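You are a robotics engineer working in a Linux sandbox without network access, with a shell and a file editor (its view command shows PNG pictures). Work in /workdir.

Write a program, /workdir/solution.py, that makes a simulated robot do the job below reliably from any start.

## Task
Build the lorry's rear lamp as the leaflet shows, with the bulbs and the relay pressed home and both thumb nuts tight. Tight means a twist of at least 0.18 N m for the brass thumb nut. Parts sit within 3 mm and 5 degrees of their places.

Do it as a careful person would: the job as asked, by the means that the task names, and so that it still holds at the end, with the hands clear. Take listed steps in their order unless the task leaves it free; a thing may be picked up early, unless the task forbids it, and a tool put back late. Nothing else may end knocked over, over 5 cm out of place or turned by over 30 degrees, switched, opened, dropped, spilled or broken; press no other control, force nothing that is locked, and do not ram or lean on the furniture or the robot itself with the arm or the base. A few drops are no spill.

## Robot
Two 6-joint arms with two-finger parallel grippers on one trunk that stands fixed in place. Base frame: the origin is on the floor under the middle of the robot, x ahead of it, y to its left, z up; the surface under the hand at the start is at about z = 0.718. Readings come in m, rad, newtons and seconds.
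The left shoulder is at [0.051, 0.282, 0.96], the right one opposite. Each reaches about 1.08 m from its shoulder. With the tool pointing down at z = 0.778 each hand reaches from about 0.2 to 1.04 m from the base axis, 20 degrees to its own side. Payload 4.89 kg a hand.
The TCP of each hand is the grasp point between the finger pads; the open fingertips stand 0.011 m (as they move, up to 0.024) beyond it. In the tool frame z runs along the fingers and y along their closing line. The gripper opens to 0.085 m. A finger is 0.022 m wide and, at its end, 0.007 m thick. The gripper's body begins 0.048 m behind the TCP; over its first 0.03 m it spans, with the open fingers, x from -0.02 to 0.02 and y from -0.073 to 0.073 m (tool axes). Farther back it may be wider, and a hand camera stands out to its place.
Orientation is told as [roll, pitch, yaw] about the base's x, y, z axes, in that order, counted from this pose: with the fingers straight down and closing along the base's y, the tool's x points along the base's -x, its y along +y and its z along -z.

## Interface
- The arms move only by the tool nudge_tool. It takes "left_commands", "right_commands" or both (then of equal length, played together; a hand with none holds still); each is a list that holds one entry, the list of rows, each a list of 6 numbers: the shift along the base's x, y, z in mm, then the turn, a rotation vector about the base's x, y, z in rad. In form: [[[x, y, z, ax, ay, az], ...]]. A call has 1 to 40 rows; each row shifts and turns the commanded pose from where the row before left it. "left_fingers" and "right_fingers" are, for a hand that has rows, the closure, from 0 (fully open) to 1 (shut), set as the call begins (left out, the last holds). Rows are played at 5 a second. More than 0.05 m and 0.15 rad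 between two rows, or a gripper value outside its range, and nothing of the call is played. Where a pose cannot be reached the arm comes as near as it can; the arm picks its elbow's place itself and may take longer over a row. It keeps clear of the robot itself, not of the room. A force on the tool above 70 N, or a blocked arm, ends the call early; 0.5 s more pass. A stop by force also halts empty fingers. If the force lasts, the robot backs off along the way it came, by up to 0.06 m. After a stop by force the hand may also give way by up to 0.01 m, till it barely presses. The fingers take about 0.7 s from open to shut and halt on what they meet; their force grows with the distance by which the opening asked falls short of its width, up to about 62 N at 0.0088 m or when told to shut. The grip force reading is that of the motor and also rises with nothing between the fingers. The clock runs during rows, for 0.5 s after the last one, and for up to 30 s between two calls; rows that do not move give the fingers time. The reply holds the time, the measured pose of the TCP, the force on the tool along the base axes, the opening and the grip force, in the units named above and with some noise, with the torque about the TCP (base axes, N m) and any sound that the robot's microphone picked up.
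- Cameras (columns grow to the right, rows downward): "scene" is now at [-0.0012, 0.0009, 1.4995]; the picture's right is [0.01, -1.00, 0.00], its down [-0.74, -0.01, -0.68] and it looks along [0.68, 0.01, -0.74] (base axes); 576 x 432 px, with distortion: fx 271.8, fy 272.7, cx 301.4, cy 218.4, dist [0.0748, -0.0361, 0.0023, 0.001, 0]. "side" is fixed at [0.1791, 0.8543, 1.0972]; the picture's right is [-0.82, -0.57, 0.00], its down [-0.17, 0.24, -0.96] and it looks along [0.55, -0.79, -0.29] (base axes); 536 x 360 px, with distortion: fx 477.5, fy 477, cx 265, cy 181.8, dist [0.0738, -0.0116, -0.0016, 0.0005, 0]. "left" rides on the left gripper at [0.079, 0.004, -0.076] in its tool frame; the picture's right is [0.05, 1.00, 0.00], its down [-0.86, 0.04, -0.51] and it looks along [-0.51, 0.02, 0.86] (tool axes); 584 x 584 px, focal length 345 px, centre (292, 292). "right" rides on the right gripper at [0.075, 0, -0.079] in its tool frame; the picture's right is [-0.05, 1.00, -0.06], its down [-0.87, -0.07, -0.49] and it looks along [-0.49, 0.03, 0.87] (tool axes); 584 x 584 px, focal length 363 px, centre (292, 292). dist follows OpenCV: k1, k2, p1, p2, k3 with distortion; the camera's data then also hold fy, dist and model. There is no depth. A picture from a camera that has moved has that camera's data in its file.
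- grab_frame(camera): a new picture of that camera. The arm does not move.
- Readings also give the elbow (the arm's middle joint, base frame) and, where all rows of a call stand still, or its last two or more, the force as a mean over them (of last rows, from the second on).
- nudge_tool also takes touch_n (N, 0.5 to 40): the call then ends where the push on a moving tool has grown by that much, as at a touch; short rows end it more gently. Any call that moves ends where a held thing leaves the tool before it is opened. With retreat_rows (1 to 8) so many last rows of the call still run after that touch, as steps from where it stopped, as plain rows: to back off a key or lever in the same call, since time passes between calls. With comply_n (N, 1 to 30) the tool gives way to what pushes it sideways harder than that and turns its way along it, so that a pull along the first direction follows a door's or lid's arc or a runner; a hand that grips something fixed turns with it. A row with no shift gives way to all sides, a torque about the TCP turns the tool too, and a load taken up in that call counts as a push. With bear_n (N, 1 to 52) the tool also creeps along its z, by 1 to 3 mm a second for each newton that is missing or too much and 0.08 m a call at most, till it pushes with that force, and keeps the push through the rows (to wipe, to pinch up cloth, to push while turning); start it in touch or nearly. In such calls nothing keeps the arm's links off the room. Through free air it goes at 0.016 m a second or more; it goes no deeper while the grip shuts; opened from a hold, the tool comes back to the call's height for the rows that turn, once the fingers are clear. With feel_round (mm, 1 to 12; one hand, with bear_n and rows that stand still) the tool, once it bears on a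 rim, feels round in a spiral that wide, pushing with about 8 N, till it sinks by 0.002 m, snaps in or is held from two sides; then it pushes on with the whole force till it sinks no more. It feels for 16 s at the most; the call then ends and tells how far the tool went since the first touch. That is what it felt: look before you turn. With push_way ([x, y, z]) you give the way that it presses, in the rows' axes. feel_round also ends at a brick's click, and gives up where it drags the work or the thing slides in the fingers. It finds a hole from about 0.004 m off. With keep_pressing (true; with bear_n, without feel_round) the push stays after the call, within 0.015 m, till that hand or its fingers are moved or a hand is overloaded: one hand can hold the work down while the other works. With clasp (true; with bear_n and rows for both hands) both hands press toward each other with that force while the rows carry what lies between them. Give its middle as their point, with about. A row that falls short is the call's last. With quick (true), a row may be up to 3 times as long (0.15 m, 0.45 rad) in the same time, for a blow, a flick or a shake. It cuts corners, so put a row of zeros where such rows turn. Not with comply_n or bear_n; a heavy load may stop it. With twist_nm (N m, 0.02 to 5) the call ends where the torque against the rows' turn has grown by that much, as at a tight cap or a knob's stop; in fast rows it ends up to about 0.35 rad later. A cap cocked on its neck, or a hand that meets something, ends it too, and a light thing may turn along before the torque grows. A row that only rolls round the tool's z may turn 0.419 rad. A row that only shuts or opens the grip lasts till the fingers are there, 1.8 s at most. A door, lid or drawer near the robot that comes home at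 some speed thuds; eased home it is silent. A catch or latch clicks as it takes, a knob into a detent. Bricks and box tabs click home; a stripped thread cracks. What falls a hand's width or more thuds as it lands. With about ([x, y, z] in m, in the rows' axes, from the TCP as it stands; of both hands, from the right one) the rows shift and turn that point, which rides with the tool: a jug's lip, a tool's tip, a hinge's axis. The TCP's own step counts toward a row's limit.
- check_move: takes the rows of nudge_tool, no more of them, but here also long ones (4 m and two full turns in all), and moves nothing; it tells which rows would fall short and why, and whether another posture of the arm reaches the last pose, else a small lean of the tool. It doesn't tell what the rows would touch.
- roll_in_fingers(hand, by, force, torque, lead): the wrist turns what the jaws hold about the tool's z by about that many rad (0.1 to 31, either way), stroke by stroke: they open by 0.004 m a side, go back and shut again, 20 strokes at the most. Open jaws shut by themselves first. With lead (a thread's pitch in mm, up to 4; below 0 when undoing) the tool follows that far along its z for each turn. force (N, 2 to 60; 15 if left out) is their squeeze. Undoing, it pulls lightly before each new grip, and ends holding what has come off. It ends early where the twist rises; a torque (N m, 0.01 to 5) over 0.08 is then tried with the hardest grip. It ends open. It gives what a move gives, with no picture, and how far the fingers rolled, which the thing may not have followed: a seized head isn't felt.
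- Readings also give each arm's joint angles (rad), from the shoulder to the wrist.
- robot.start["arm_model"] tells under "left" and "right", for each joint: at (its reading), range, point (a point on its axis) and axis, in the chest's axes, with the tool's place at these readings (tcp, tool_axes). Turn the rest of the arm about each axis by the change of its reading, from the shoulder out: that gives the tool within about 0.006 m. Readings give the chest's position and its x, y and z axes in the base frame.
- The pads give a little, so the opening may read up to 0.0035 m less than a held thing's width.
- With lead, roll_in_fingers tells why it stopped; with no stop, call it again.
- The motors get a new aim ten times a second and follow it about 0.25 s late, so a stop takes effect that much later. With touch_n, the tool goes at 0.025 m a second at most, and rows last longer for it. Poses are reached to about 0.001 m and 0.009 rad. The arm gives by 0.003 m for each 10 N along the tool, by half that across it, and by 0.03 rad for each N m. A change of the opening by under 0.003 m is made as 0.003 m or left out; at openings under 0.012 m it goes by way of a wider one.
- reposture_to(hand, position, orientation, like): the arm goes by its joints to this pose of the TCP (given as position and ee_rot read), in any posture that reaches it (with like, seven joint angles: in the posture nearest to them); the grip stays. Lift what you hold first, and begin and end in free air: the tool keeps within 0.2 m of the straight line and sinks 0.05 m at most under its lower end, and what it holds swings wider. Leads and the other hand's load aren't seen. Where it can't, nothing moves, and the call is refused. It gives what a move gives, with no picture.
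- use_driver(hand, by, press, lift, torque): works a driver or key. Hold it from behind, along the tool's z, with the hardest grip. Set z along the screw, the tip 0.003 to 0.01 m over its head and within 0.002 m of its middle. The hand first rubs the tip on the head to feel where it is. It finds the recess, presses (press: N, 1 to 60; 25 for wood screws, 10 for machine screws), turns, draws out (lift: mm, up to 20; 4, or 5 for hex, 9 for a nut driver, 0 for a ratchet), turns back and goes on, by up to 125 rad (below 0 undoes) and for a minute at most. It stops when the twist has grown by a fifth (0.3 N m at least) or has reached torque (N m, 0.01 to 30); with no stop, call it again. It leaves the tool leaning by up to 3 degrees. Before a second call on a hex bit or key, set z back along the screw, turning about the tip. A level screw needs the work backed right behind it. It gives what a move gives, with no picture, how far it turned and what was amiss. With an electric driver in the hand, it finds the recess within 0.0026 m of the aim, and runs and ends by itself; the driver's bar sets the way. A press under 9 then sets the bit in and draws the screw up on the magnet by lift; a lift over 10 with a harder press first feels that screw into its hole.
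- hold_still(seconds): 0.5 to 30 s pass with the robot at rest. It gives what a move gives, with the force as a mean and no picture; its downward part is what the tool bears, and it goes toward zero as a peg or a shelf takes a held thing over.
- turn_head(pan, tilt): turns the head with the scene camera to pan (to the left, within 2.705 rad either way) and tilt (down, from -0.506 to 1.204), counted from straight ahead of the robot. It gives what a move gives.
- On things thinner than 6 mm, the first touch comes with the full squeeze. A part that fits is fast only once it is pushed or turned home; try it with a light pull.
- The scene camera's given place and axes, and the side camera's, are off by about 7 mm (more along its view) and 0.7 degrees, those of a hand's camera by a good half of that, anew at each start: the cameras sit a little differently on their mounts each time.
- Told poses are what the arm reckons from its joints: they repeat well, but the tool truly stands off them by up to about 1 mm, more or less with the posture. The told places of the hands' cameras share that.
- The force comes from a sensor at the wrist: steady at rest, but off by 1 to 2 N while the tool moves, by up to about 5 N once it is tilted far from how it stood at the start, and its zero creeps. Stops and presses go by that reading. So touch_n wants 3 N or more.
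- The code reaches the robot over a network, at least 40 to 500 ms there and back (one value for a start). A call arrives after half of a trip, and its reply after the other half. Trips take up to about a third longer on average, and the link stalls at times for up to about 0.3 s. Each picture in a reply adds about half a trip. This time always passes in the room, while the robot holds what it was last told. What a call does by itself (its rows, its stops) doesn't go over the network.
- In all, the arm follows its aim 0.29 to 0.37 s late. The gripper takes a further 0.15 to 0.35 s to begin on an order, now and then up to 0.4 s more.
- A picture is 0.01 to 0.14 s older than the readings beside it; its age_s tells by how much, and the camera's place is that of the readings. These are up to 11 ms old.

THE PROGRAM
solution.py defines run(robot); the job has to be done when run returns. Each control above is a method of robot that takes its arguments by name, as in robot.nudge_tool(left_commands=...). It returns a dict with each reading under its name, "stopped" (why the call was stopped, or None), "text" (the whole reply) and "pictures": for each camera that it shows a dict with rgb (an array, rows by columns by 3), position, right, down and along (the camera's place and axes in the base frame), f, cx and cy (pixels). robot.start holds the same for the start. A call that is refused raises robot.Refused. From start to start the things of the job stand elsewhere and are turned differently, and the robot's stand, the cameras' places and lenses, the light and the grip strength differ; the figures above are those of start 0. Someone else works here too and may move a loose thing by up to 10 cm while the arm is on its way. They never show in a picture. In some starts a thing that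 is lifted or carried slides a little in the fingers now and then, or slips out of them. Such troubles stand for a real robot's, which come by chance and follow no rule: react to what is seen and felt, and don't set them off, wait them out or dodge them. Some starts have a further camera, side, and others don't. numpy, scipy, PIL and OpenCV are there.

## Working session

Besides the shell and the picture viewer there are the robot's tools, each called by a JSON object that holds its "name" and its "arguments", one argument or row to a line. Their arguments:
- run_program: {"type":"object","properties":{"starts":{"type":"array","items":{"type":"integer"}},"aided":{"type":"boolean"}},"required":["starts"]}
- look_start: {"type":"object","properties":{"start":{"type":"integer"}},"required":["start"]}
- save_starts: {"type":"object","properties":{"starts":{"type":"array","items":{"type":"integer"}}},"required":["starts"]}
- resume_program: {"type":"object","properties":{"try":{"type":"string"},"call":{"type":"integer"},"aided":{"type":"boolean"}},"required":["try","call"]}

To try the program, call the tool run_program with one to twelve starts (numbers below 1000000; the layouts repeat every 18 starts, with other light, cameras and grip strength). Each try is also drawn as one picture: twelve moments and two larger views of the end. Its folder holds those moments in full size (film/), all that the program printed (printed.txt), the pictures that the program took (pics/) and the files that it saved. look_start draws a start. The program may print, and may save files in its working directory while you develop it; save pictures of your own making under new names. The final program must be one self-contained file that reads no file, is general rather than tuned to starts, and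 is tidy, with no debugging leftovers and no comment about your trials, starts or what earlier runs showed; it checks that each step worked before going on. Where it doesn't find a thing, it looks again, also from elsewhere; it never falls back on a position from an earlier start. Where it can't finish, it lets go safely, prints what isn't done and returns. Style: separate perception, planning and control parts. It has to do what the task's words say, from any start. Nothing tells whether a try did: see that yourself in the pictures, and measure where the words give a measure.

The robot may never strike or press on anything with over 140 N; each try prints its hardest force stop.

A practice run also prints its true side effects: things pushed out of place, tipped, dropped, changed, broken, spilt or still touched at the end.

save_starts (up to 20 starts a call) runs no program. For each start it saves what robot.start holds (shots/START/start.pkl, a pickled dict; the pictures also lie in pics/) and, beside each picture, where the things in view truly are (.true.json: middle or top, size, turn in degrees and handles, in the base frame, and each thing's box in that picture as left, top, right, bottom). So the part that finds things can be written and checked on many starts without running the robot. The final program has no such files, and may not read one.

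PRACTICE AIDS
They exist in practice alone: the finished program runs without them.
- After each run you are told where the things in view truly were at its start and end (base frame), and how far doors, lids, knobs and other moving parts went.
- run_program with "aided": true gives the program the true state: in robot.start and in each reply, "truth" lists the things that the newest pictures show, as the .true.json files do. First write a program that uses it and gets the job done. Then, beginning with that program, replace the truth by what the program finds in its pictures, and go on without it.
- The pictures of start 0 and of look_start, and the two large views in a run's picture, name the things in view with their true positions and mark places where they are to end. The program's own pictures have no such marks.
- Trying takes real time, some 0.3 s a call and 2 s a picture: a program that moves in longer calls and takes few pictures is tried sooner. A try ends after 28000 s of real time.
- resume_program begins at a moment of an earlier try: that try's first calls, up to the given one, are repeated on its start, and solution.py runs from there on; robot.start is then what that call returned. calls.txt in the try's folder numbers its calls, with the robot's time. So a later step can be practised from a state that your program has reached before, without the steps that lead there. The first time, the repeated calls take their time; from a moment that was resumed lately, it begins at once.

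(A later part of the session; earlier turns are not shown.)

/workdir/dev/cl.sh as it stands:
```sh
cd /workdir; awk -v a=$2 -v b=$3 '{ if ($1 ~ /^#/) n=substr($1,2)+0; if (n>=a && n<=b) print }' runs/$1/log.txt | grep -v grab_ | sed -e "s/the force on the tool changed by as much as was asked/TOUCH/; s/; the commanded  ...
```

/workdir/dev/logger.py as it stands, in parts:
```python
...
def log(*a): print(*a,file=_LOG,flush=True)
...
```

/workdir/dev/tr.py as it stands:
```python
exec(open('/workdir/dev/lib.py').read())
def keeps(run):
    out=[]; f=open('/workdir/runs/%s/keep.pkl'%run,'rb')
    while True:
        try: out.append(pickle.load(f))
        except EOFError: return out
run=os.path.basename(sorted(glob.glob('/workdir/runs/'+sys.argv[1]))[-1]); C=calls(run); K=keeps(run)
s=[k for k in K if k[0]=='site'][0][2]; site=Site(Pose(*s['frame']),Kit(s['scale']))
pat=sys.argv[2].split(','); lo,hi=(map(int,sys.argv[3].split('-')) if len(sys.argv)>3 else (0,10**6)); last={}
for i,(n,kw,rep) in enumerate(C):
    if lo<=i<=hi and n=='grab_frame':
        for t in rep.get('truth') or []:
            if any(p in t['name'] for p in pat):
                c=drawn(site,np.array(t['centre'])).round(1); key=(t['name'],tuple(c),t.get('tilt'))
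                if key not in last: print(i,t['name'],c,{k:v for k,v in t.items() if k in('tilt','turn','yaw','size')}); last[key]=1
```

```bash
cd /workdir && cat > dev/dr.sh <<'E'
cd /workdir; B=$1; shift
for s in "$@"; do echo "#### $s"; grep -v '^ *#' runs/${B}_start$s/log.txt | python3 -c "
import sys,re
L=[l.rstrip() for l in sys.stdin]
on=0;k=0
for l in L:
    if l.startswith('===='): on=0; kind=l.split()[2]
    if l.startswith('!! DROP'): on=1;k=0
    if on and not l.startswith(('LETGO','SEEN','HOUSING','INHAND','LOWER','TWIST','END','DRAW')) and 'dropped' not in l and not (l.startswith('SEARCH') and kind not in l) and not (l.startswith('PLAN') and 'None' in l):
        k+=1
        if k<${N:-14}: print(re.sub(r'\.\d\b','',l).replace('EXAMINE','EX').replace(' '+kind,'',not l.startswith('!!'))[:110])
"; done
E
sh dev/dr.sh 016 91 93 95 96 103 104
```

```text
#### 91
!! DROP reflector #118 8 18 [-202.  176.   63.]
EX #127 None was at[-202 175 76] t0 err[-0 -1 72] T0
SEARCH #133 False [[-203, 176, 5], [-93, 163, 5], [-14, 166, 12]]
EX #137 at[-203. 175 -2. ] t0 err[-0 -0 -0] T0 s0.42
PLAN L c0 tilt0/0 w46 op62/62 seat
!! set_down Mishap it would not go in #150
EX #161 at[-110 -209 -11. ] t0 err[-0 -0 0] T0 s0.41
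PLAN R c0 tilt0/0 w46 op62/62 seat
!! DROP bulb #317 6 35 [-421.   42.  117.]
EX #326 None was at[-444 43 121] t80 err[-20 339 89] T0
SEARCH #332 False []
SEARCH #332 True [[-273, 198, 68]]
EX #336 None was at[-262 199 66] t80 err[143 187. 38] T0
SEARCH #342 False []
SEARCH #342 True []
SEARCH #375 False []
SEARCH #375 True [[157, 265, 25], [8, 5, 55], [125, 266, 27]]
EX #379 None was at[ 5 7 44] t16 err[-15. -7. 18] T0
SEARCH #379 False []
SEARCH #379 True [[157, 265, 25], [8, 5, 55], [125, 266, 27]]
EX #383 at[156 262 32. ] t158 err[ 237 -120 6] T0 s0.27
#### 93
!! DROP bulb #207 14 22 [-285.  -99.   62.]
EX #216 None was at[-282 -75 63] t86 err[-86 -20. 68] T81
SEARCH #222 False [[-303, 1, -2], [-122, -137, -11]]
EX #226 at[-307 10 -4] t80 err[0 0 1] T81 s0.39
PLAN L c4 tilt45/35 w25 op35/41 seat
!! DROP lens #408 14 21 [113.  -8.  91.]
EX #417 None was at[113. -7 119] t0 err[ -41 -189 91] T0
SEARCH #423 False []
SEARCH #423 True [[204, -166, 5], [194, -147, 53]]
EX #427 at[ 207 -178 4] t94 err[2 0 0] T94 s0.40
PLAN R c3 tilt50/45 w55 op71/71 seat
#### 95
!! DROP reflector #97 13 14 [-80.  23.  61.]
EX #106 None was at[-80 23 74] t0 err[-0 0 61] T0
SEARCH #112 False [[10, 166, 5], [68, 183, 14], [-66, 142, 6]]
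EX #116 at[ 7 165 -1] t16 err[131 -96 -13] T0 s0.20
EX #123 None was at[ 7 165 -1] t16 err[131 -96 -13] T0
SEARCH #129 False [[10, 169, 6], [78, 197, 8], [84, 192, 12]]
EX #133 at[ 6 165 1] t23 err[131 -95 -10] T0 s0.21
EX #140 None was at[ 6 165 1] t23 err[131 -95 -10] T0
SEARCH #146 False [[10, 168, 5], [79, 199, 4], [77, 199, 1]]
EX #150 None was at[ 7 167 -1] t20 err[133 -96 -13] T0
EX #155 None was at[ 79 197 -2] t17 err[ 157 -169 -14] T0
SEARCH #155 True [[71, 179, 21], [-81, 24, 20], [-72, 143, 3]]
EX #159 None was at[ 71. 178 28. ] t179 err[ 139 -159 15] T0
!! DROP bulb #272 17 28 [-183.    8.   86.]
EX #281 None was at[-187 20. 105] t34 err[-23 8 108] T80
SEARCH #287 False [[-180, 55, -2], [-32, 189, -8]]
EX #291 at[-181 44 -4] t80 err[-0 0 1. ] T80 s0.46
PLAN L c25 tilt15/0 w47 op63/63 [-198. -213.  -17.]
EX #311 at[-174 -212 -13] t80 err[-0. 0 1] T81 s0.28
PLAN L c3 tilt45/35 w25 op41/41 seat
!! DROP bezel #553 11 12 [-0. 24. 98.]
EX #562 None was at[ -0 24. 103] t0 err[ 0 0 92] T0
SEARCH #568 False []
SEARCH #568 True []
SEARCH #574 False []
SEARCH #574 True []
SEARCH #607 False []
SEARCH #607 True []
SEARCH #607 False []
SEARCH #607 True []
SEARCH #641 False []
SEARCH #641 True []
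SEARCH #641 False []
#### 96
!! DROP reflector #98 8 16 [ -82. -150.   62.]
EX #107 None was at[ -81 -149 75] t0 err[-10 -18 82] T0
SEARCH #113 False [[-102, -140, -4]]
EX #117 at[-102 -139 -11. ] t0 err[-0 0 0] T0 s0.34
PLAN L c0 tilt0/0 w47 op63/63 seat
!! DROP bulb #249 17 34 [-122.  156.   99.]
EX #258 None was at[-140 154 112] t54 err[-62 75 120. ] T81
SEARCH #264 False [[-72, 220, -11]]
EX #268 at[-61 222 -13] t80 err[0 0. 0] T81 s0.40
EX #275 at[-61 221 -13] t80 err[-0. -0 0] T81 s0.37
PLAN L c58 tilt15/0 w45 op55/61 [ -22. -209.  -17.]
EX #301 at[ -43 -201 -13] t80 err[ 0 -0 0] T81 s0.30
PLAN L c3 tilt55/25 w24 op40/40 seat
!! DROP thumb nut #509 12 22 [56. 77. 96.]
EX #518 nut None was at[ 55 77 103] t0 err[-30. 6 107. ] T180
SEARCH #524 False nut [[62, 109, -10]]
EX #528 nut at[ 62 109 -11] t0 err[ 0. 0 -2] T180 s0.48
PLAN nut L c17 tilt0/0 w25 op41/41 seat
!! set_down Mishap it would not go in #541
EX #552 nut at[-165 -211. -20] t2 err[ 0 -0 -3] T180 s0.53
PLAN nut L c13 tilt10/12 w25 op41/41 seat
#### 103
!! DROP reflector #121 12 26 [-273.  118.   60.]
EX #130 None was at[-273 118 72] t2 err[ 0 2 67] T21
SEARCH #136 False [[-272, 121, 12]]
EX #140 at[-271 118 5] t23 err[ 0 0 -0] T21 s0.39
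PLAN L c1 tilt12/12 w50 op66/66 seat
!! DROP lens #408 16 20 [27. 16. 92.]
EX #417 None was at[ 26 15 119] t0 err[ -13 -106. 91] T0
SEARCH #423 False []
SEARCH #423 True [[61, -131, 5], [61, -131, 5]]
EX #427 at[ 58 -142 4] t94 err[ 0 0 -0] T94 s0.46
PLAN R c3 tilt40/55 w55 op71/71 seat
!! DROP thumb nut #529 16 27 [77. 99. 93.]
EX #538 nut None was at[ 76 99 100] t5 err[ 0 -1 107] T0
SEARCH #544 False nut [[76, 99, -5], [76, 99, -5]]
EX #548 nut at[76. 99 -7] t0 err[ 0 -0 0] T0 s0.52
PLAN nut R c1 tilt12/12 w26 op42/42 seat
NOTSEEN #550 nut at[76. 99 -7] t0 err[ 0 -0 0] T0 s0.00 [ 0. -0.  0.]
!! take Mishap it was no longer where it had been seen #550
EX #557 nut at[76 99 -7] t0 err[ 0 -0 0] T0 s0.41
PLAN nut R c1 tilt12/12 w26 op42/42 seat
#### 104
!! DROP thumb nut #411 10 21 [-11. -78.  95.]
EX #420 nut None was at[-11 -77 102] t0 err[ 9 0 102] T90
SEARCH #426 False nut []
SEARCH #426 True nut [[-11, -90, -2], [-11, -90, -2], [-11, -90, -2]]
EX #430 nut None was at[-11 -87 -2. ] t90 err[-0. -0. 0] T90
EX #434 nut None was at[-11 -87 -2. ] t90 err[-0. -0. 0] T90
SEARCH #440 False nut []
SEARCH #440 True nut [[-11, -90, -2], [-11, -90, -2], [-11, -90, -2]]
EX #444 nut None was at[-11 -87 -2. ] t90 err[-0 -0 0] T90
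SEARCH #477 False nut [[292, 190, -5]]
SEARCH #477 True nut [[292, 189, -4], [-11, -90, -2], [-81, 25, 53]]
EX #481 nut at[291 189 -7] t0 err[0 0 0] T0 s0.53
PLAN nut R c1 tilt12/12 w25 op41/41 seat
```

```bash
cd /workdir && cat dev/v4.py; python3 dev/tr.py 016_start96 nut 520-720 | tail -5; sh dev/cl.sh 016_start91 141 151 200; grep -n "BOARD\[2\]\|PLATE\[2\]\|TABLE\[2\]" src/*.py | cut -c1-120
```

```text
exec(open('/workdir/dev/lib.py').read())
ims=[];RS={}
for a in sys.argv[2:]:
    s,n=a.split(':'); n=int(n); R=RS.get(s) or Run(sys.argv[1]+'_start'+s); RS={s:R}; k=[k for k in R.K if k[0]=='examine' and k[1]==n][0][2]; kind=R.kind(k['kind']); G=Pose(*k['guess']); g=kind.middle(G); site=R.site
    V=R.before(n,2)[::-1]; ts=[t for t in V[0].truth or [] if kind.name in t['name']]
    t=min(ts,key=lambda t:norm(g-t['centre'])) if ts else dict(centre=g,tilt=-1)
    F=[pin_down(site,kind,G,V)]+any_way_up(site,kind,g,V)
    print(a,'T',t['tilt'],drawn(site,np.array(t['centre'])),' | '.join('e%.0f t%d s%.2f x%d %s'%(norm(P.to_world([0,0,MID[kind.name]*R.kit.mm])-t['centre'])*1000,round(angle_between(P.z,EZ)/DEG),sc,explained(kind.shape,P,V),'' if is_possible(site,kind,P) else 'NO') for P,sc in F[:5]))
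    P=max(F,key=lambda f:explained(kind.shape,f[0],V))[0]
    ims+=[draw(v,[(kind.shape,P)],size=230,label=a) for v in V]
sheet(ims,6)
582 brass thumb nut [-146.9   22.2   21.7] {'size': [0.025, 0.025, 0.014], 'yaw': 99.0, 'tilt': 180}
599 brass thumb nut [145.1  23.   50.2] {'size': [0.025, 0.025, 0.014], 'yaw': 58.0, 'tilt': 0}
608 brass thumb nut [145.  24.  27.] {'size': [0.025, 0.025, 0.014], 'yaw': 58.0, 'tilt': 0}
618 brass thumb nut [145.1  23.   21.7] {'size': [0.025, 0.025, 0.014], 'yaw': -79.0, 'tilt': 0}
704 brass thumb nut [-148.    22.1   21.7] {'size': [0.025, 0.025, 0.014], 'yaw': 99.0, 'tilt': 180}
#141 2rows l t241 p[846.3 93. 793.4] r[ 0.1 -0.2 50.8] F[0.4 0.2 0. ] T[-0.02 0.05 0. ] op62.4 g0
SEEN #142 reflector at[-203. 175.9 -2. ] t0 err[-0.3 -0.8 -0.3] T0 s0.39 [-0.1 -0.3 -0.2]
#143 {touch_n: 5} 8rows l t243 p[846.5 93. 756.1] r[ 0.1 -0.2 50.8] F[0.3 0. 0.4] T[ 0.02 0.05 -0.02] op62.4 g0
#144 {f: 0.514} 2rows l t245 p[846.5 93. 756.3] r[ 0.1 -0.2 50.8] F[0.2 0.2 0.6] T[-0.01 0.04 -0.02] op45.9 g27
#145 1rows l t246 p[846.5 93. 756.3] r[ 0.1 -0.2 50.8] F[-0.1 -0.1 0.4] T[ 0.03 0. -0.01] op45.9 g28
#146 20rows l t251 p[ 726.7 -111.1 804.4] r[ 0.1 -0.3 -44.6] F[ 0. -0.1 -0.6] T[0.02 0.02 0.01] op45.1 g26
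INHAND #147 at[-0. 24.3 49.5] t0 err[ 0. -1.1 -10.2] T0
#148 {touch_n: 5} 2rows l t252 p[ 726.6 -111.1 796.5] r[ 0.1 -0.3 -44.6] F[ 0. 0. -0.2] T[0.03 0. 0. ] op45.1 g26
#149 {touch_n: 5} 12rows l t255 p[ 726.5 -111.3 766. ] r[ 0.1 -0.3 -44.6] F[-0.5 0.1 0.4] T[-0.02 -0.09 -0.01] op45.1 g26 @ 12 : TOUCH
LOWER #149 [ 0.1 -0.1 -4.3]
#150 {touch_n: 7} 8rows l t258 p[ 726.5 -111.3 803.9] r[ 0.1 -0.3 -44.6] F[-0.1 -0.5 -0.5] T[ 0.09 -0.02 -0.03] op45.1 g26
DRAW #150 True
!! set_down Mishap it would not go in #150
LETGO #150
#151 15rows l t261 p[498.2 -33.8 782.7] r[ 0. 0.2 -29.9] F[ 0.4 0.2 -0.1] T[-0.01 0.04 -0.02] op45.1 g26
src/d_site.py:108:        behind_board = self.at(0, BOARD[1][1], TABLE[2][1]) @ Pose(R=turn(EX * LEAFLET_SLOPE))
src/d_site.py:145:        height = self.at(0, 0, TABLE[2][1]).p[2]
src/d_site.py:187:    grid = floor_grid(site.at(0, 0, TABLE[2][1]), (-0.8, 0.8), (-0.35, 0.35), step)
```

```bash
cd /workdir && python3 dev/v4.py 016 104:430 104:434 96:528 96:552 92:146 100:115 91:383 107:117 103:548; N=40 sh dev/dr.sh 016 104 | tail -22
```

```text
104:430 T 90 [-11.55 -87.57  -2.97] e1 t90 s0.26 x44  | e6 t90 s0.23 x21  | e2 t90 s0.17 x21  | e4 t83 s0.25 x20  | e3 t156 s0.10 x12 
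104:434 T 90 [-11.55 -87.57  -2.97] e1 t90 s0.27 x60  | e1 t90 s0.29 x64  | e4 t92 s0.28 x63  | e7 t160 s0.17 x24  | e7 t19 s0.16 x24 
96:528 T 180 [ 62.41 109.05  -8.82] e3 t0 s0.48 x99  | e1 t180 s0.42 x111  | e1 t180 s0.42 x112  | e1 t180 s0.42 x111  | e3 t0 s0.48 x99 
96:552 T 180 [-166.09 -211.13  -17.26] e3 t2 s0.53 x120  | e1 t180 s0.48 x129  | e3 t2 s0.53 x120  | e1 t180 s0.47 x129  | e3 t2 s0.53 x120 
92:146 T 0 [-129.55   56.61   13.86] e151 t172 s0.27 x114  | e152 t168 s0.22 x99  | e156 t18 s0.21 x95 NO | e144 t177 s0.19 x86  | e151 t15 s0.20 x80 
100:115 T 25 [-81.73  29.81  24.68] e89 t31 s0.23 x58  | e90 t22 s0.21 x97  | e91 t156 s0.18 x92  | e91 t140 s0.23 x82  | e90 t149 s0.21 x80 
91:383 T 0 [-0.1  24.31 25.11] e267 t157 s0.26 x34  | e267 t20 s0.31 x46  | e266 t158 s0.27 x43  | e264 t37 s0.25 x32  | e274 t32 s0.23 x34 
107:117 T 6 [-131.92   -1.38   16.45] e155 t25 s0.22 x46  | e156 t160 s0.19 x69  | e148 t175 s0.23 x65  | e154 t43 s0.23 x64  | e155 t142 s0.21 x63 
103:548 T 0 [75.78 98.66 -7.69] e1 t0 s0.42 x106  | e1 t0 s0.42 x106  | e1 t0 s0.42 x105  | e1 t0 s0.42 x106  | e1 t0 s0.42 x105 
#### 104
!! DROP thumb nut #411 10 21 [-11. -78.  95.]
EX #420 nut None was at[-11 -77 102] t0 err[ 9 0 102] T90
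SEARCH #426 False nut []
SEARCH #426 True nut [[-11, -90, -2], [-11, -90, -2], [-11, -90, -2]]
EX #430 nut None was at[-11 -87 -2. ] t90 err[-0. -0. 0] T90
EX #434 nut None was at[-11 -87 -2. ] t90 err[-0. -0. 0] T90
SEARCH #440 False nut []
SEARCH #440 True nut [[-11, -90, -2], [-11, -90, -2], [-11, -90, -2]]
EX #444 nut None was at[-11 -87 -2. ] t90 err[-0 -0 0] T90
SEARCH #477 False nut [[292, 190, -5]]
SEARCH #477 True nut [[292, 189, -4], [-11, -90, -2], [-81, 25, 53]]
EX #481 nut at[291 189 -7] t0 err[0 0 0] T0 s0.53
PLAN nut R c1 tilt12/12 w25 op41/41 seat
```

View /workdir/pics/m.png

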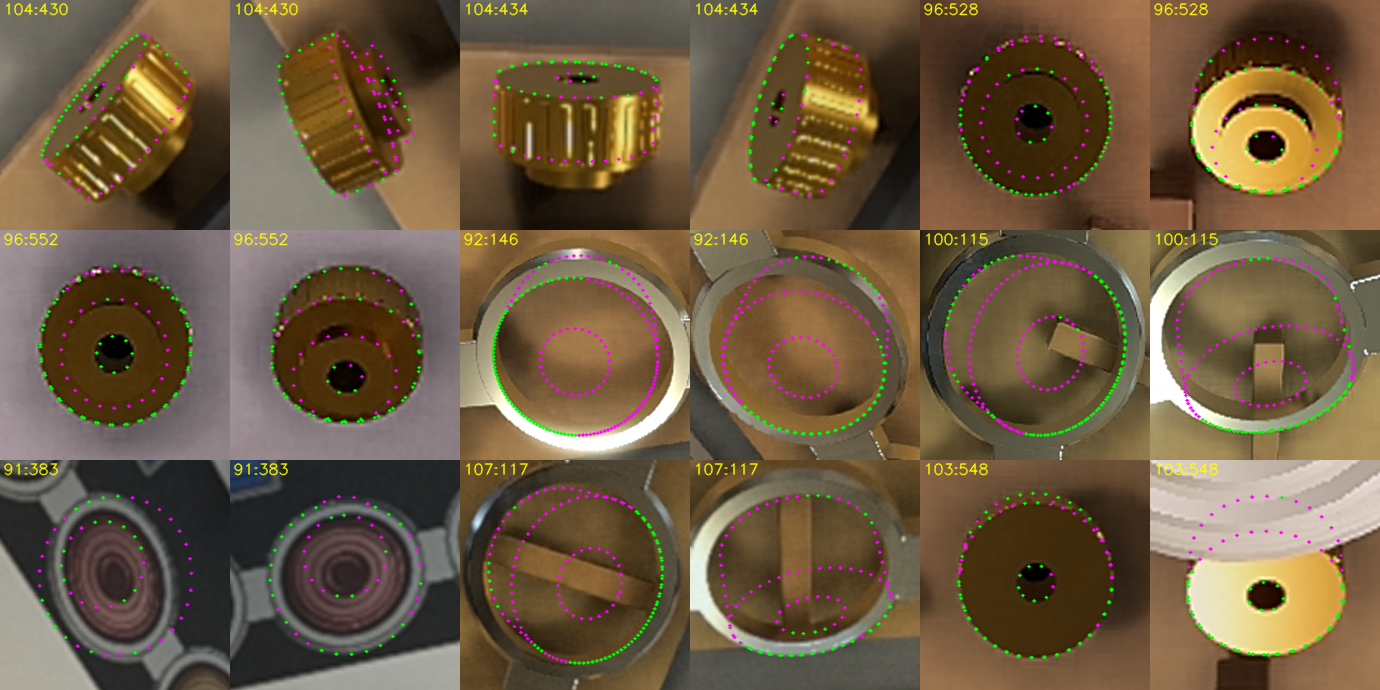

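```bash
cd /workdir && wc -l src/*.py && cat src/a_head.py src/b_shapes.py
```

```text
   99 src/a_head.py
  287 src/b_shapes.py
  204 src/c_edges.py
  196 src/d_site.py
  293 src/e_parts.py
  109 src/g_reach.py
  150 src/h_plans.py
  135 src/k_control.py
  156 src/m_scout.py
  178 src/n_fitter.py
   50 src/z_job.py
 1857 total
"""Builds the lorry's rear lamp: reflectors, bulbs, lenses, bezel, thumb nuts, relay.

The file has five parts: geometry and the kit's shapes, perception, planning, control and the job.
Lengths are metres; the kit's drawings are in millimetres and are scaled to the kit as it is seen.
"""
import functools
import itertools
from collections import namedtuple

import cv2
import numpy as np
from scipy import ndimage, optimize
from scipy.spatial.transform import Rotation

MM = 0.001
DEG = np.pi / 180
EX, EY, EZ = np.eye(3)


# ======================================================================================
# Geometry
# ======================================================================================

def unit(v):
    return v / np.maximum(np.linalg.norm(v, axis=-1, keepdims=True), 1e-12)


def norm(v):
    return float(np.linalg.norm(v))


def cross(a, b):
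    return np.array([a[1] * b[2] - a[2] * b[1], a[2] * b[0] - a[0] * b[2], a[0] * b[1] - a[1] * b[0]])


def flat(v):
    return np.asarray(v) * [1, 1, 0]


def heading(angle):
    return np.array([np.cos(angle), np.sin(angle), 0.0])


def bearing(v):
    return float(np.arctan2(v[1], v[0]))


def wrap(angle):
    return (angle + np.pi) % (2 * np.pi) - np.pi


def turn(rotvec):
    return cv2.Rodrigues(np.asarray(rotvec, float))[0]


def rotvec_of(matrix):
    return Rotation.from_matrix(matrix).as_rotvec()


def angle_between(a, b):
    return float(np.arctan2(norm(cross(a, b)), np.dot(a, b)))


def swing(a, b):
    """The smallest rotation that takes direction a to direction b."""
    axis = cross(a, b)
    if norm(axis) < 1e-9:
        axis = cross(a, EX if abs(a[0]) < 0.9 else EY)
    return turn(unit(axis) * angle_between(a, b))


class Pose:
    """A place p and axes R (columns)."""

    def __init__(self, p=(0, 0, 0), R=np.eye(3)):
        self.p, self.R = np.array(p, float), np.array(R, float)

    x = property(lambda self: self.R[:, 0])
    y = property(lambda self: self.R[:, 1])
    z = property(lambda self: self.R[:, 2])

    def __matmul__(self, other):
        return Pose(self.p + self.R @ other.p, self.R @ other.R)

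    def inverse(self):
        return Pose(-self.R.T @ self.p, self.R.T)

    def to_world(self, points):
        return np.asarray(points) @ self.R.T + self.p

    def to_local(self, points):
        return (np.asarray(points) - self.p) @ self.R

    def shifted(self, by):
        return Pose(self.p + by, self.R)

    def turned(self, R, about=None):
        about = self.p if about is None else about
        return Pose(about + R @ (self.p - about), R @ self.R)


# ======================================================================================
# The kit and the hand as shapes
# ======================================================================================

def ring(radius, z, x=0.0, y=0.0, count=48):
    a = np.linspace(0, 2 * np.pi, count + 1)
    return np.column_stack([x + radius * np.cos(a), y + radius * np.sin(a), np.full(count + 1, float(z))])


def lathe(*profile):
    return np.vstack([ring(radius, z) for radius, z in profile])


def block(xs, ys, zs):
    return np.array(list(itertools.product(xs, ys, zs)), float)


def oblong(x, y, half_x, half_y, z):
    return np.array([(x + i * half_x, y + j * half_y, z) for i, j in ((-1, -1), (1, -1), (1, 1), (-1, 1), (-1, -1))])


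def rounded_block(half_x, half_y, low, high, radius):
    ball = unit(block((-1, -0.4, 0, 0.4, 1), (-1, -0.4, 0, 0.4, 1), (-1, -0.4, 0, 0.4, 1)))
    core = np.array([half_x, half_y, (high - low) / 2]) - radius
    return np.vstack([corner * core + radius * ball[(ball * corner >= 0).all(1)]
                      for corner in block((-1, 1), (-1, 1), (-1, 1))]) + EZ * (low + high) / 2


def inside_hull(hull, uv, margin):
    """Which pixels lie deeper than the margin inside a convex polygon."""
    sides = unit(np.roll(hull, -1, 0) - hull)
    inward = np.column_stack([-sides[:, 1], sides[:, 0]])
    return (uv @ inward.T - (hull * inward).sum(1)).min(1) > margin


class Shape:
    """Convex solids, which give a silhouette, and marks: edge lines that show from the side they face."""

    def __init__(self, size, solids=(), marks=(), middle=(0, 0, 0)):
        self.solids = [np.asarray(solid, float) * size for solid in solids]
        self.marks = [(np.asarray(line, float) * size, facing) for line, facing in marks]
        self.middle = np.array(middle, float) * size

    def edge_points(self, pose, view, spacing):
        """Points about `spacing` pixels apart on the edges, and the edges' directions, in the shape's axes."""
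        eye = pose.to_local(view.eye.p)
        lines, hulls = [], []
        for solid in self.solids:
            uv = view.project(pose.to_world(solid))
            order = cv2.convexHull(uv.astype(np.float32), returnPoints=False)[:, 0]
            hulls.append(uv[order])
            lines.append(solid[np.r_[order, order[0]]])
        lines += [line for line, facing in self.marks if unit(eye - line.mean(0)) @ facing > 0.12]
        points, directions = [np.zeros((0, 3))], [np.zeros((0, 3))]
        for index, line in enumerate(lines):
            uv = view.project(pose.to_world(line))
            length = np.r_[0, np.cumsum(np.minimum(np.linalg.norm(np.diff(uv, axis=0), axis=1), 900) + 1e-9)]
            at = np.interp(np.arange(spacing / 2, length[-1], spacing), length, np.arange(len(line)))
            piece = np.minimum(at.astype(int), len(line) - 2)
            along = line[piece + 1] - line[piece]
            here = line[piece] + along * (at - piece)[:, None]
            keep = np.full(len(here), True)
            if index < len(hulls) and len(hulls) > 1:
                pixels = view.project(pose.to_world(here))
                for hull in hulls[:index] + hulls[index + 1:]:
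                    keep &= ~inside_hull(hull, pixels, 0.0)
            points.append(here[keep])
            directions.append(unit(along[keep]))
        return np.vstack(points), np.vstack(directions)


class Solid:
    """A box, or a cylinder along z, by the pose of its middle and its half sizes."""

    def __init__(self, pose, half, is_round=False):
        self.pose, self.half, self.is_round = pose, np.array(half, float), is_round
        self.top = pose.p[2] + np.abs(pose.R[2]) @ self.half

    @classmethod
    def box(cls, extents, size=1.0):
        return cls(Pose(np.mean(extents, 1) * size), np.ptp(extents, axis=1) * size / 2)

    @classmethod
    def cylinder(cls, radius, heights, size, at=(0, 0)):
        return cls(Pose(np.r_[at, np.mean(heights)] * size), np.r_[radius, radius, np.ptp(heights) / 2] * size, True)

    def placed(self, frame, margin=0.0):
        return Solid(frame @ self.pose, self.half + margin, self.is_round)

    def corners(self):
        rim = ring(1, 0, count=12)[:-1] if self.is_round else block((-1, 1), (-1, 1), (0,))
        return self.pose.to_world(np.vstack([rim - EZ, rim + EZ]) * self.half)


class Obstacles:
    """Solids to keep clear of."""

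    def __init__(self, solids):
        self.p, self.R = (np.array([getattr(solid.pose, key) for solid in solids]) for key in "pR")
        self.half, self.is_round, self.top = (np.array([getattr(solid, key) for solid in solids])
                                              for key in ("half", "is_round", "top"))

    def distances(self, points, above=-np.inf):
        """Each point's distance from the nearest solid whose top is above that height; below zero inside one."""
        middle = points.mean(0)
        reach = np.linalg.norm(points - middle, axis=1).max()
        outside = np.abs(np.einsum("si,sij->sj", middle - self.p, self.R)) - self.half
        near = (np.linalg.norm(np.maximum(outside, 0), axis=1) < reach + 0.05) & (self.top > above)
        if not near.any():
            return np.full(len(points), 0.05)
        q, is_round = np.abs((points - self.p[near, None]) @ self.R[near]), self.is_round[near]
        q[is_round, :, 0], q[is_round, :, 1] = np.hypot(q[is_round, :, 0], q[is_round, :, 1]), 0
        q -= self.half[near, None]
        return (np.sqrt((np.maximum(q, 0) ** 2).sum(-1)) + np.minimum(q.max(-1), 0)).min(0)


OPEN = 0.085
TOOL_DOWN = np.diag([-1.0, 1.0, -1.0])


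def fingertip(opening):
    """How far the fingertips stand beyond the TCP."""
    return np.sqrt(0.05715 ** 2 - (opening / 2 - 0.0056) ** 2) - 0.0332


def finger_sections(opening):
    """Cross-sections of one finger from its tip to the palm: z, half width, inner y, outer y in tool axes."""
    half, tip = opening / 2, fingertip(opening)
    drawn = MM * np.array([(0, 11, 0, 7.5), (-8, 11, 0, 11), (-37, 11, 0, 14), (-39, 19.5, 0, 16), (-46, 19.5, -2, 32)])
    return np.vstack([drawn + [tip, 0, half, half], (-0.085, 0.0195, 0.008, 0.052 + half / 2)])


def hand_pieces(opening, margin=0.0012):
    """Convex pieces that cover the fingers and the palm, in tool axes."""
    slices = [block((-x - margin, x + margin), (inner - margin, outer + margin), (z + margin,))
              for z, x, inner, outer in finger_sections(opening)]
    fingers = [np.vstack(pair) * [1, side, 1] for pair in zip(slices, slices[1:]) for side in (1, -1)]
    return fingers + [block((-0.022, 0.022), (-0.05, 0.05), (-0.085, -0.055))]


SOCKETS = [(-80, 24), (0, 24), (80, 24)]
LENS_COLOURS = ["amber", "red", "white"]
STUDS = [(-146.5, 24), (146.5, 24)]
RELAY_SOCKET = (40, -42)
RACK_HOLES = [(-250, -35), (-250, 24), (-250, 83)]
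POCKET = (340, 140)
TABLE = ((-1500, 1500), (-1500, 1500), (-100, -24))
BOARD = ((-390, 390), (-96, 204), (-24, -15))
RACK = ((-266.5, -233.5), (-52, 100), (-15, 1))
POCKET_BLOCK = ((320, 360), (120, 160), (-15, 0))
PLATE = ((-165, 165), (-66, 66), (-15, 0))
RIBS = [((x - 5, x + 5), (125, 185), (-15, -5)) for x in (-80, 80)]
RELAY_BLOCK = ((22, 58), (-60, -24), (0, 8))
SOCKET_TOP, STUD_TOP, RELAY_SEAT = 19, 27, 8
GLOBE, BULB_TOP, RELAY_TOP, BLADES = 34, 47, 30, 11
LEAFLET_SLOPE = 60 * DEG


Grip = namedtuple("Grip", "pose width cost")


def grips_across(size, width, height, limits, pads, leans=(0, 12, 24, 35, 45, 55, 90, 135, 180), spins=(0,)):
    """Grips that close squarely across a part's axis at about this height, with the hand leaning off that axis.

    `pads` lists how far the fingertips reach past the axis and how far they are set aside towards the part's top.
    They stay within the limits of height. A grip's pose is that of the tool in the part's axes.
    """
    grips = []
    for spin, lean, (depth, aside) in itertools.product(spins, np.union1d(leans, np.negative(leans)) * DEG, pads):
        R = turn(EZ * spin * DEG) @ turn(EY * lean) @ TOOL_DOWN
        tip = EZ * height * size + R @ [aside if lean > 0 else -aside, 0, depth] * MM
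        corner = 0.011 * abs(np.sin(lean))
        if np.cos(lean) > 0.1:
            tip[2] = max(tip[2], limits[0] * size + corner)
        elif np.cos(lean) < -0.1:
            tip[2] = min(tip[2], limits[1] * size - corner)
        cost = 0.15 * (pads[0][0] - depth) + 0.06 * abs(aside) + 0.5 * max(5 - abs(depth), 0) ** 2
        grips.append(Grip(Pose(tip - R[:, 2] * fingertip(width * size), R), width * size, cost))
    return grips


def grips_along(rest, size):
    """Grips from above and from end to end, for a bulb that lies against something."""
    grips = []
    for skew, aside in ((0, 0), (0, 4), (0, -4), (12, -4), (-12, 4), (24, -5), (-24, 5)):
        width = (14.2 + 33.5 * np.cos(skew * DEG) + 7 * abs(np.sin(skew * DEG))) * size
        over = rest.inverse() @ Pose(R=turn(EZ * (skew - 90) * DEG))
        place = (aside * MM, 13 * size - width / 2, 3 * MM + fingertip(width))
        grips += [Grip(over @ Pose(place, turn(EZ * spin) @ TOOL_DOWN), width, 1.5) for spin in (0, np.pi)]
    return grips


class Kind:
    """One kind of part. Its origin is the middle of its foot, and z is its axis.

    `body` lists the solids that it fills. `tilts` are the angles between its axis and the vertical at which it
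    rests on a level surface, the usual one first, and `yaws` are those at which it then looks different.
    A turn about its axis by `symmetry` degrees leaves it as it was.
    """

    def __init__(self, name, shape, body, grips, tilts, yaws=range(0, 360, 30), symmetry=15):
        self.name, self.shape, self.body, self.grips, self.tilts, self.yaws = name, shape, body, grips, tilts, yaws
        self.spins = [Pose(R=turn(EZ * spin * DEG)) for spin in range(0, 360, symmetry)]
        self.is_round = all(solid.is_round for solid in body)
        self.points = np.vstack([solid.corners() for solid in body])
        self.radius = np.linalg.norm(self.points - shape.middle, axis=1).max()
        self.height = self.points[:, 2].max()

    def middle(self, pose):
        return pose.to_world(self.shape.middle)

    def resting(self, R, floor=np.zeros(3)):
        """The pose with these axes whose lowest point is on the floor and whose middle is over that point of it."""
        return Pose(floor - flat(R @ self.shape.middle) - EZ * (self.points @ R[2]).min(), R)

    def can_rest(self, pose):
        return np.isclose(angle_between(pose.z, EZ) / DEG, (0, *self.tilts), atol=1).any()

    def rests(self, tilts, yaws=None):
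        return [self.resting(turn(EZ * yaw * DEG) @ turn(EY * tilt * DEG))
                for tilt in tilts for yaw in ([0] if self.is_round and tilt % 180 == 0 else yaws or self.yaws)]


class Kit:
    """The kit's shapes at one scale.

    The housing's origin is the middle of its plate's top, with x to the right and y away from the robot;
    the board with its racks is drawn as it lies under the housing at the start.
    """

    def __init__(self, scale):
        self.scale = scale
        self.mm = size = scale * MM

        def drums(*steps):
            return [Solid.cylinder(radius, heights, size) for radius, heights in steps]

        def faces(way, *rings):
            return [(ring(*circle), way * EZ) for circle in rings]

        self.housing = Shape(size, [rounded_block(165, 66, -15, 0.2, 2.4)],
                             faces(1, *[(8.25, SOCKET_TOP, *at) for at in SOCKETS])
                             + [(oblong(*RELAY_SOCKET, 18, 18, RELAY_SEAT), EZ)])

        shape = Shape(size, [lathe((24.9, 0), (24.9, 24.6), (24.2, 25.8))],
                      faces(1, (23.4, 26)) + faces(0.135, (10.6, 1.5)) + faces(-1, (10.6, 0), (24.9, 0)), (0, 0, 20))
        grips = grips_across(size, 49.6, 16, (3, 23), [(10, 0), (6, 4)])
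        self.reflector = Kind("reflector", shape, drums((25, (0, 26))), grips, (0, 180, 90))

        shape = Shape(size, [lathe((31.5, 0), (31.5, 3.5)), lathe((27.5, 3.5), (27.5, 52.2), (21.5, 55.6))],
                      faces(0.2, (10, 56.2), (20, 56.2)) + faces(-1, (25.5, 0), (31.5, 0)), (0, 0, 40))
        grips = grips_across(size, 55, 34, (8, 53), [(14, 0), (6, 4)])
        self.lens = Kind("lens", shape, drums((31.5, (0, 4)), (27.5, (4, 56))), grips, (0, 180, 94.5))

        shape = Shape(size, [lathe((13, 5), (13, 14.6))],
                      faces(1, (13, 14.6), (3, 14.8)) + faces(-1, (9, 0), (3, 0), (13, 5)), (0, 0, 10))
        grips = grips_across(size, 26, 10, (3.5, 12.5), [(6, 0), (6, 4), (6, -4)])
        self.nut = Kind("thumb nut", shape, drums((9, (0, 5)), (13, (5, 15))), grips, (0, 180, 90))

        globe = lathe((7.5, 19), (11.5, 26.5), (13, GLOBE), (11.5, 41), (7, 45.5), (1, BULB_TOP))
        self.globe = Shape(size, [globe], middle=(0, 0, GLOBE))
        shape = Shape(size, [globe, lathe((5.5, 0), (7.5, 2), (7.5, 19.5))],
                      faces(99, (7.5, 19)) + faces(-99, (7.5, 19)), (0, 0, GLOBE))
        grips = grips_across(size, 25.2, GLOBE, (0, 99), [(8, 0), (8, 4), (7.5, -4), (6, -5), (4.5, 0), (3, 0)],
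                             (0, 25, 35, 45, 55, 80, 100))
        grips += grips_across(size, 15, 7, (-9, 99), [(4.5, 0)], (55, 80, 100, 125))
        self.bulb = Kind("bulb", shape, drums((6.7, (0, BULB_TOP)), (11, (26, 41)), (12.4, (32, 36))), grips, (80, 172))
        self.bulb.grips += grips_along(self.bulb.rests(self.bulb.tilts)[0], size)

        cube = rounded_block(14, 14, 0, RELAY_TOP, 2)
        blades = [((x - dx, x + dx), (y - dy, y + dy), (-BLADES, 0))
                  for x, y, dx, dy in ((-7.5, 2, 0.5, 3.15), (7.5, 2, 0.5, 3.15), (0, -7.5, 3.15, 0.5))]
        self.blades = Shape(size, [block(*blade) for blade in blades])
        body = [Solid.box(box, size) for box in [((-14, 14), (-14, 14), (0, RELAY_TOP))] + blades]
        grips = grips_across(size, 28, 17, (3.5, 27), [(9, 0), (4, 0), (-4, 0)], spins=(0, 90, 180, 270))
        shape = Shape(size, [cube], middle=(0, 0, 15))
        self.relay = Kind("relay", shape, body, grips, (90, 180, 0), range(0, 90, 18), 360)

        tab = np.array([(114, -13.5, 10), (160, -13.5, 10), (160, 13.5, 10), (114, 13.5, 10)])
        marks = faces(1, *[(radius, 10, x) for x, _ in SOCKETS for radius in (28.8, 34.2)],
                      *[(4.4, 10, x) for x, _ in STUDS]) + [(tab, EZ), (tab * [-1, 1, 1], EZ)]
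        body = [Solid.cylinder(36, (0, 10), size, (x, 0)) for x, _ in SOCKETS]
        body.append(Solid.box(((-160, 160), (-13.5, 13.5), (0, 10)), size))
        grips = grips_across(size, 72, 5, (-1, 10), [(6, 4), (3, 4)], (0, 10, 20, 30), range(-45, 46, 15))
        self.bezel = Kind("bezel", Shape(size, [], marks, (0, 0, 5)), body, grips, (0,), range(0, 180, 4), 180)
```

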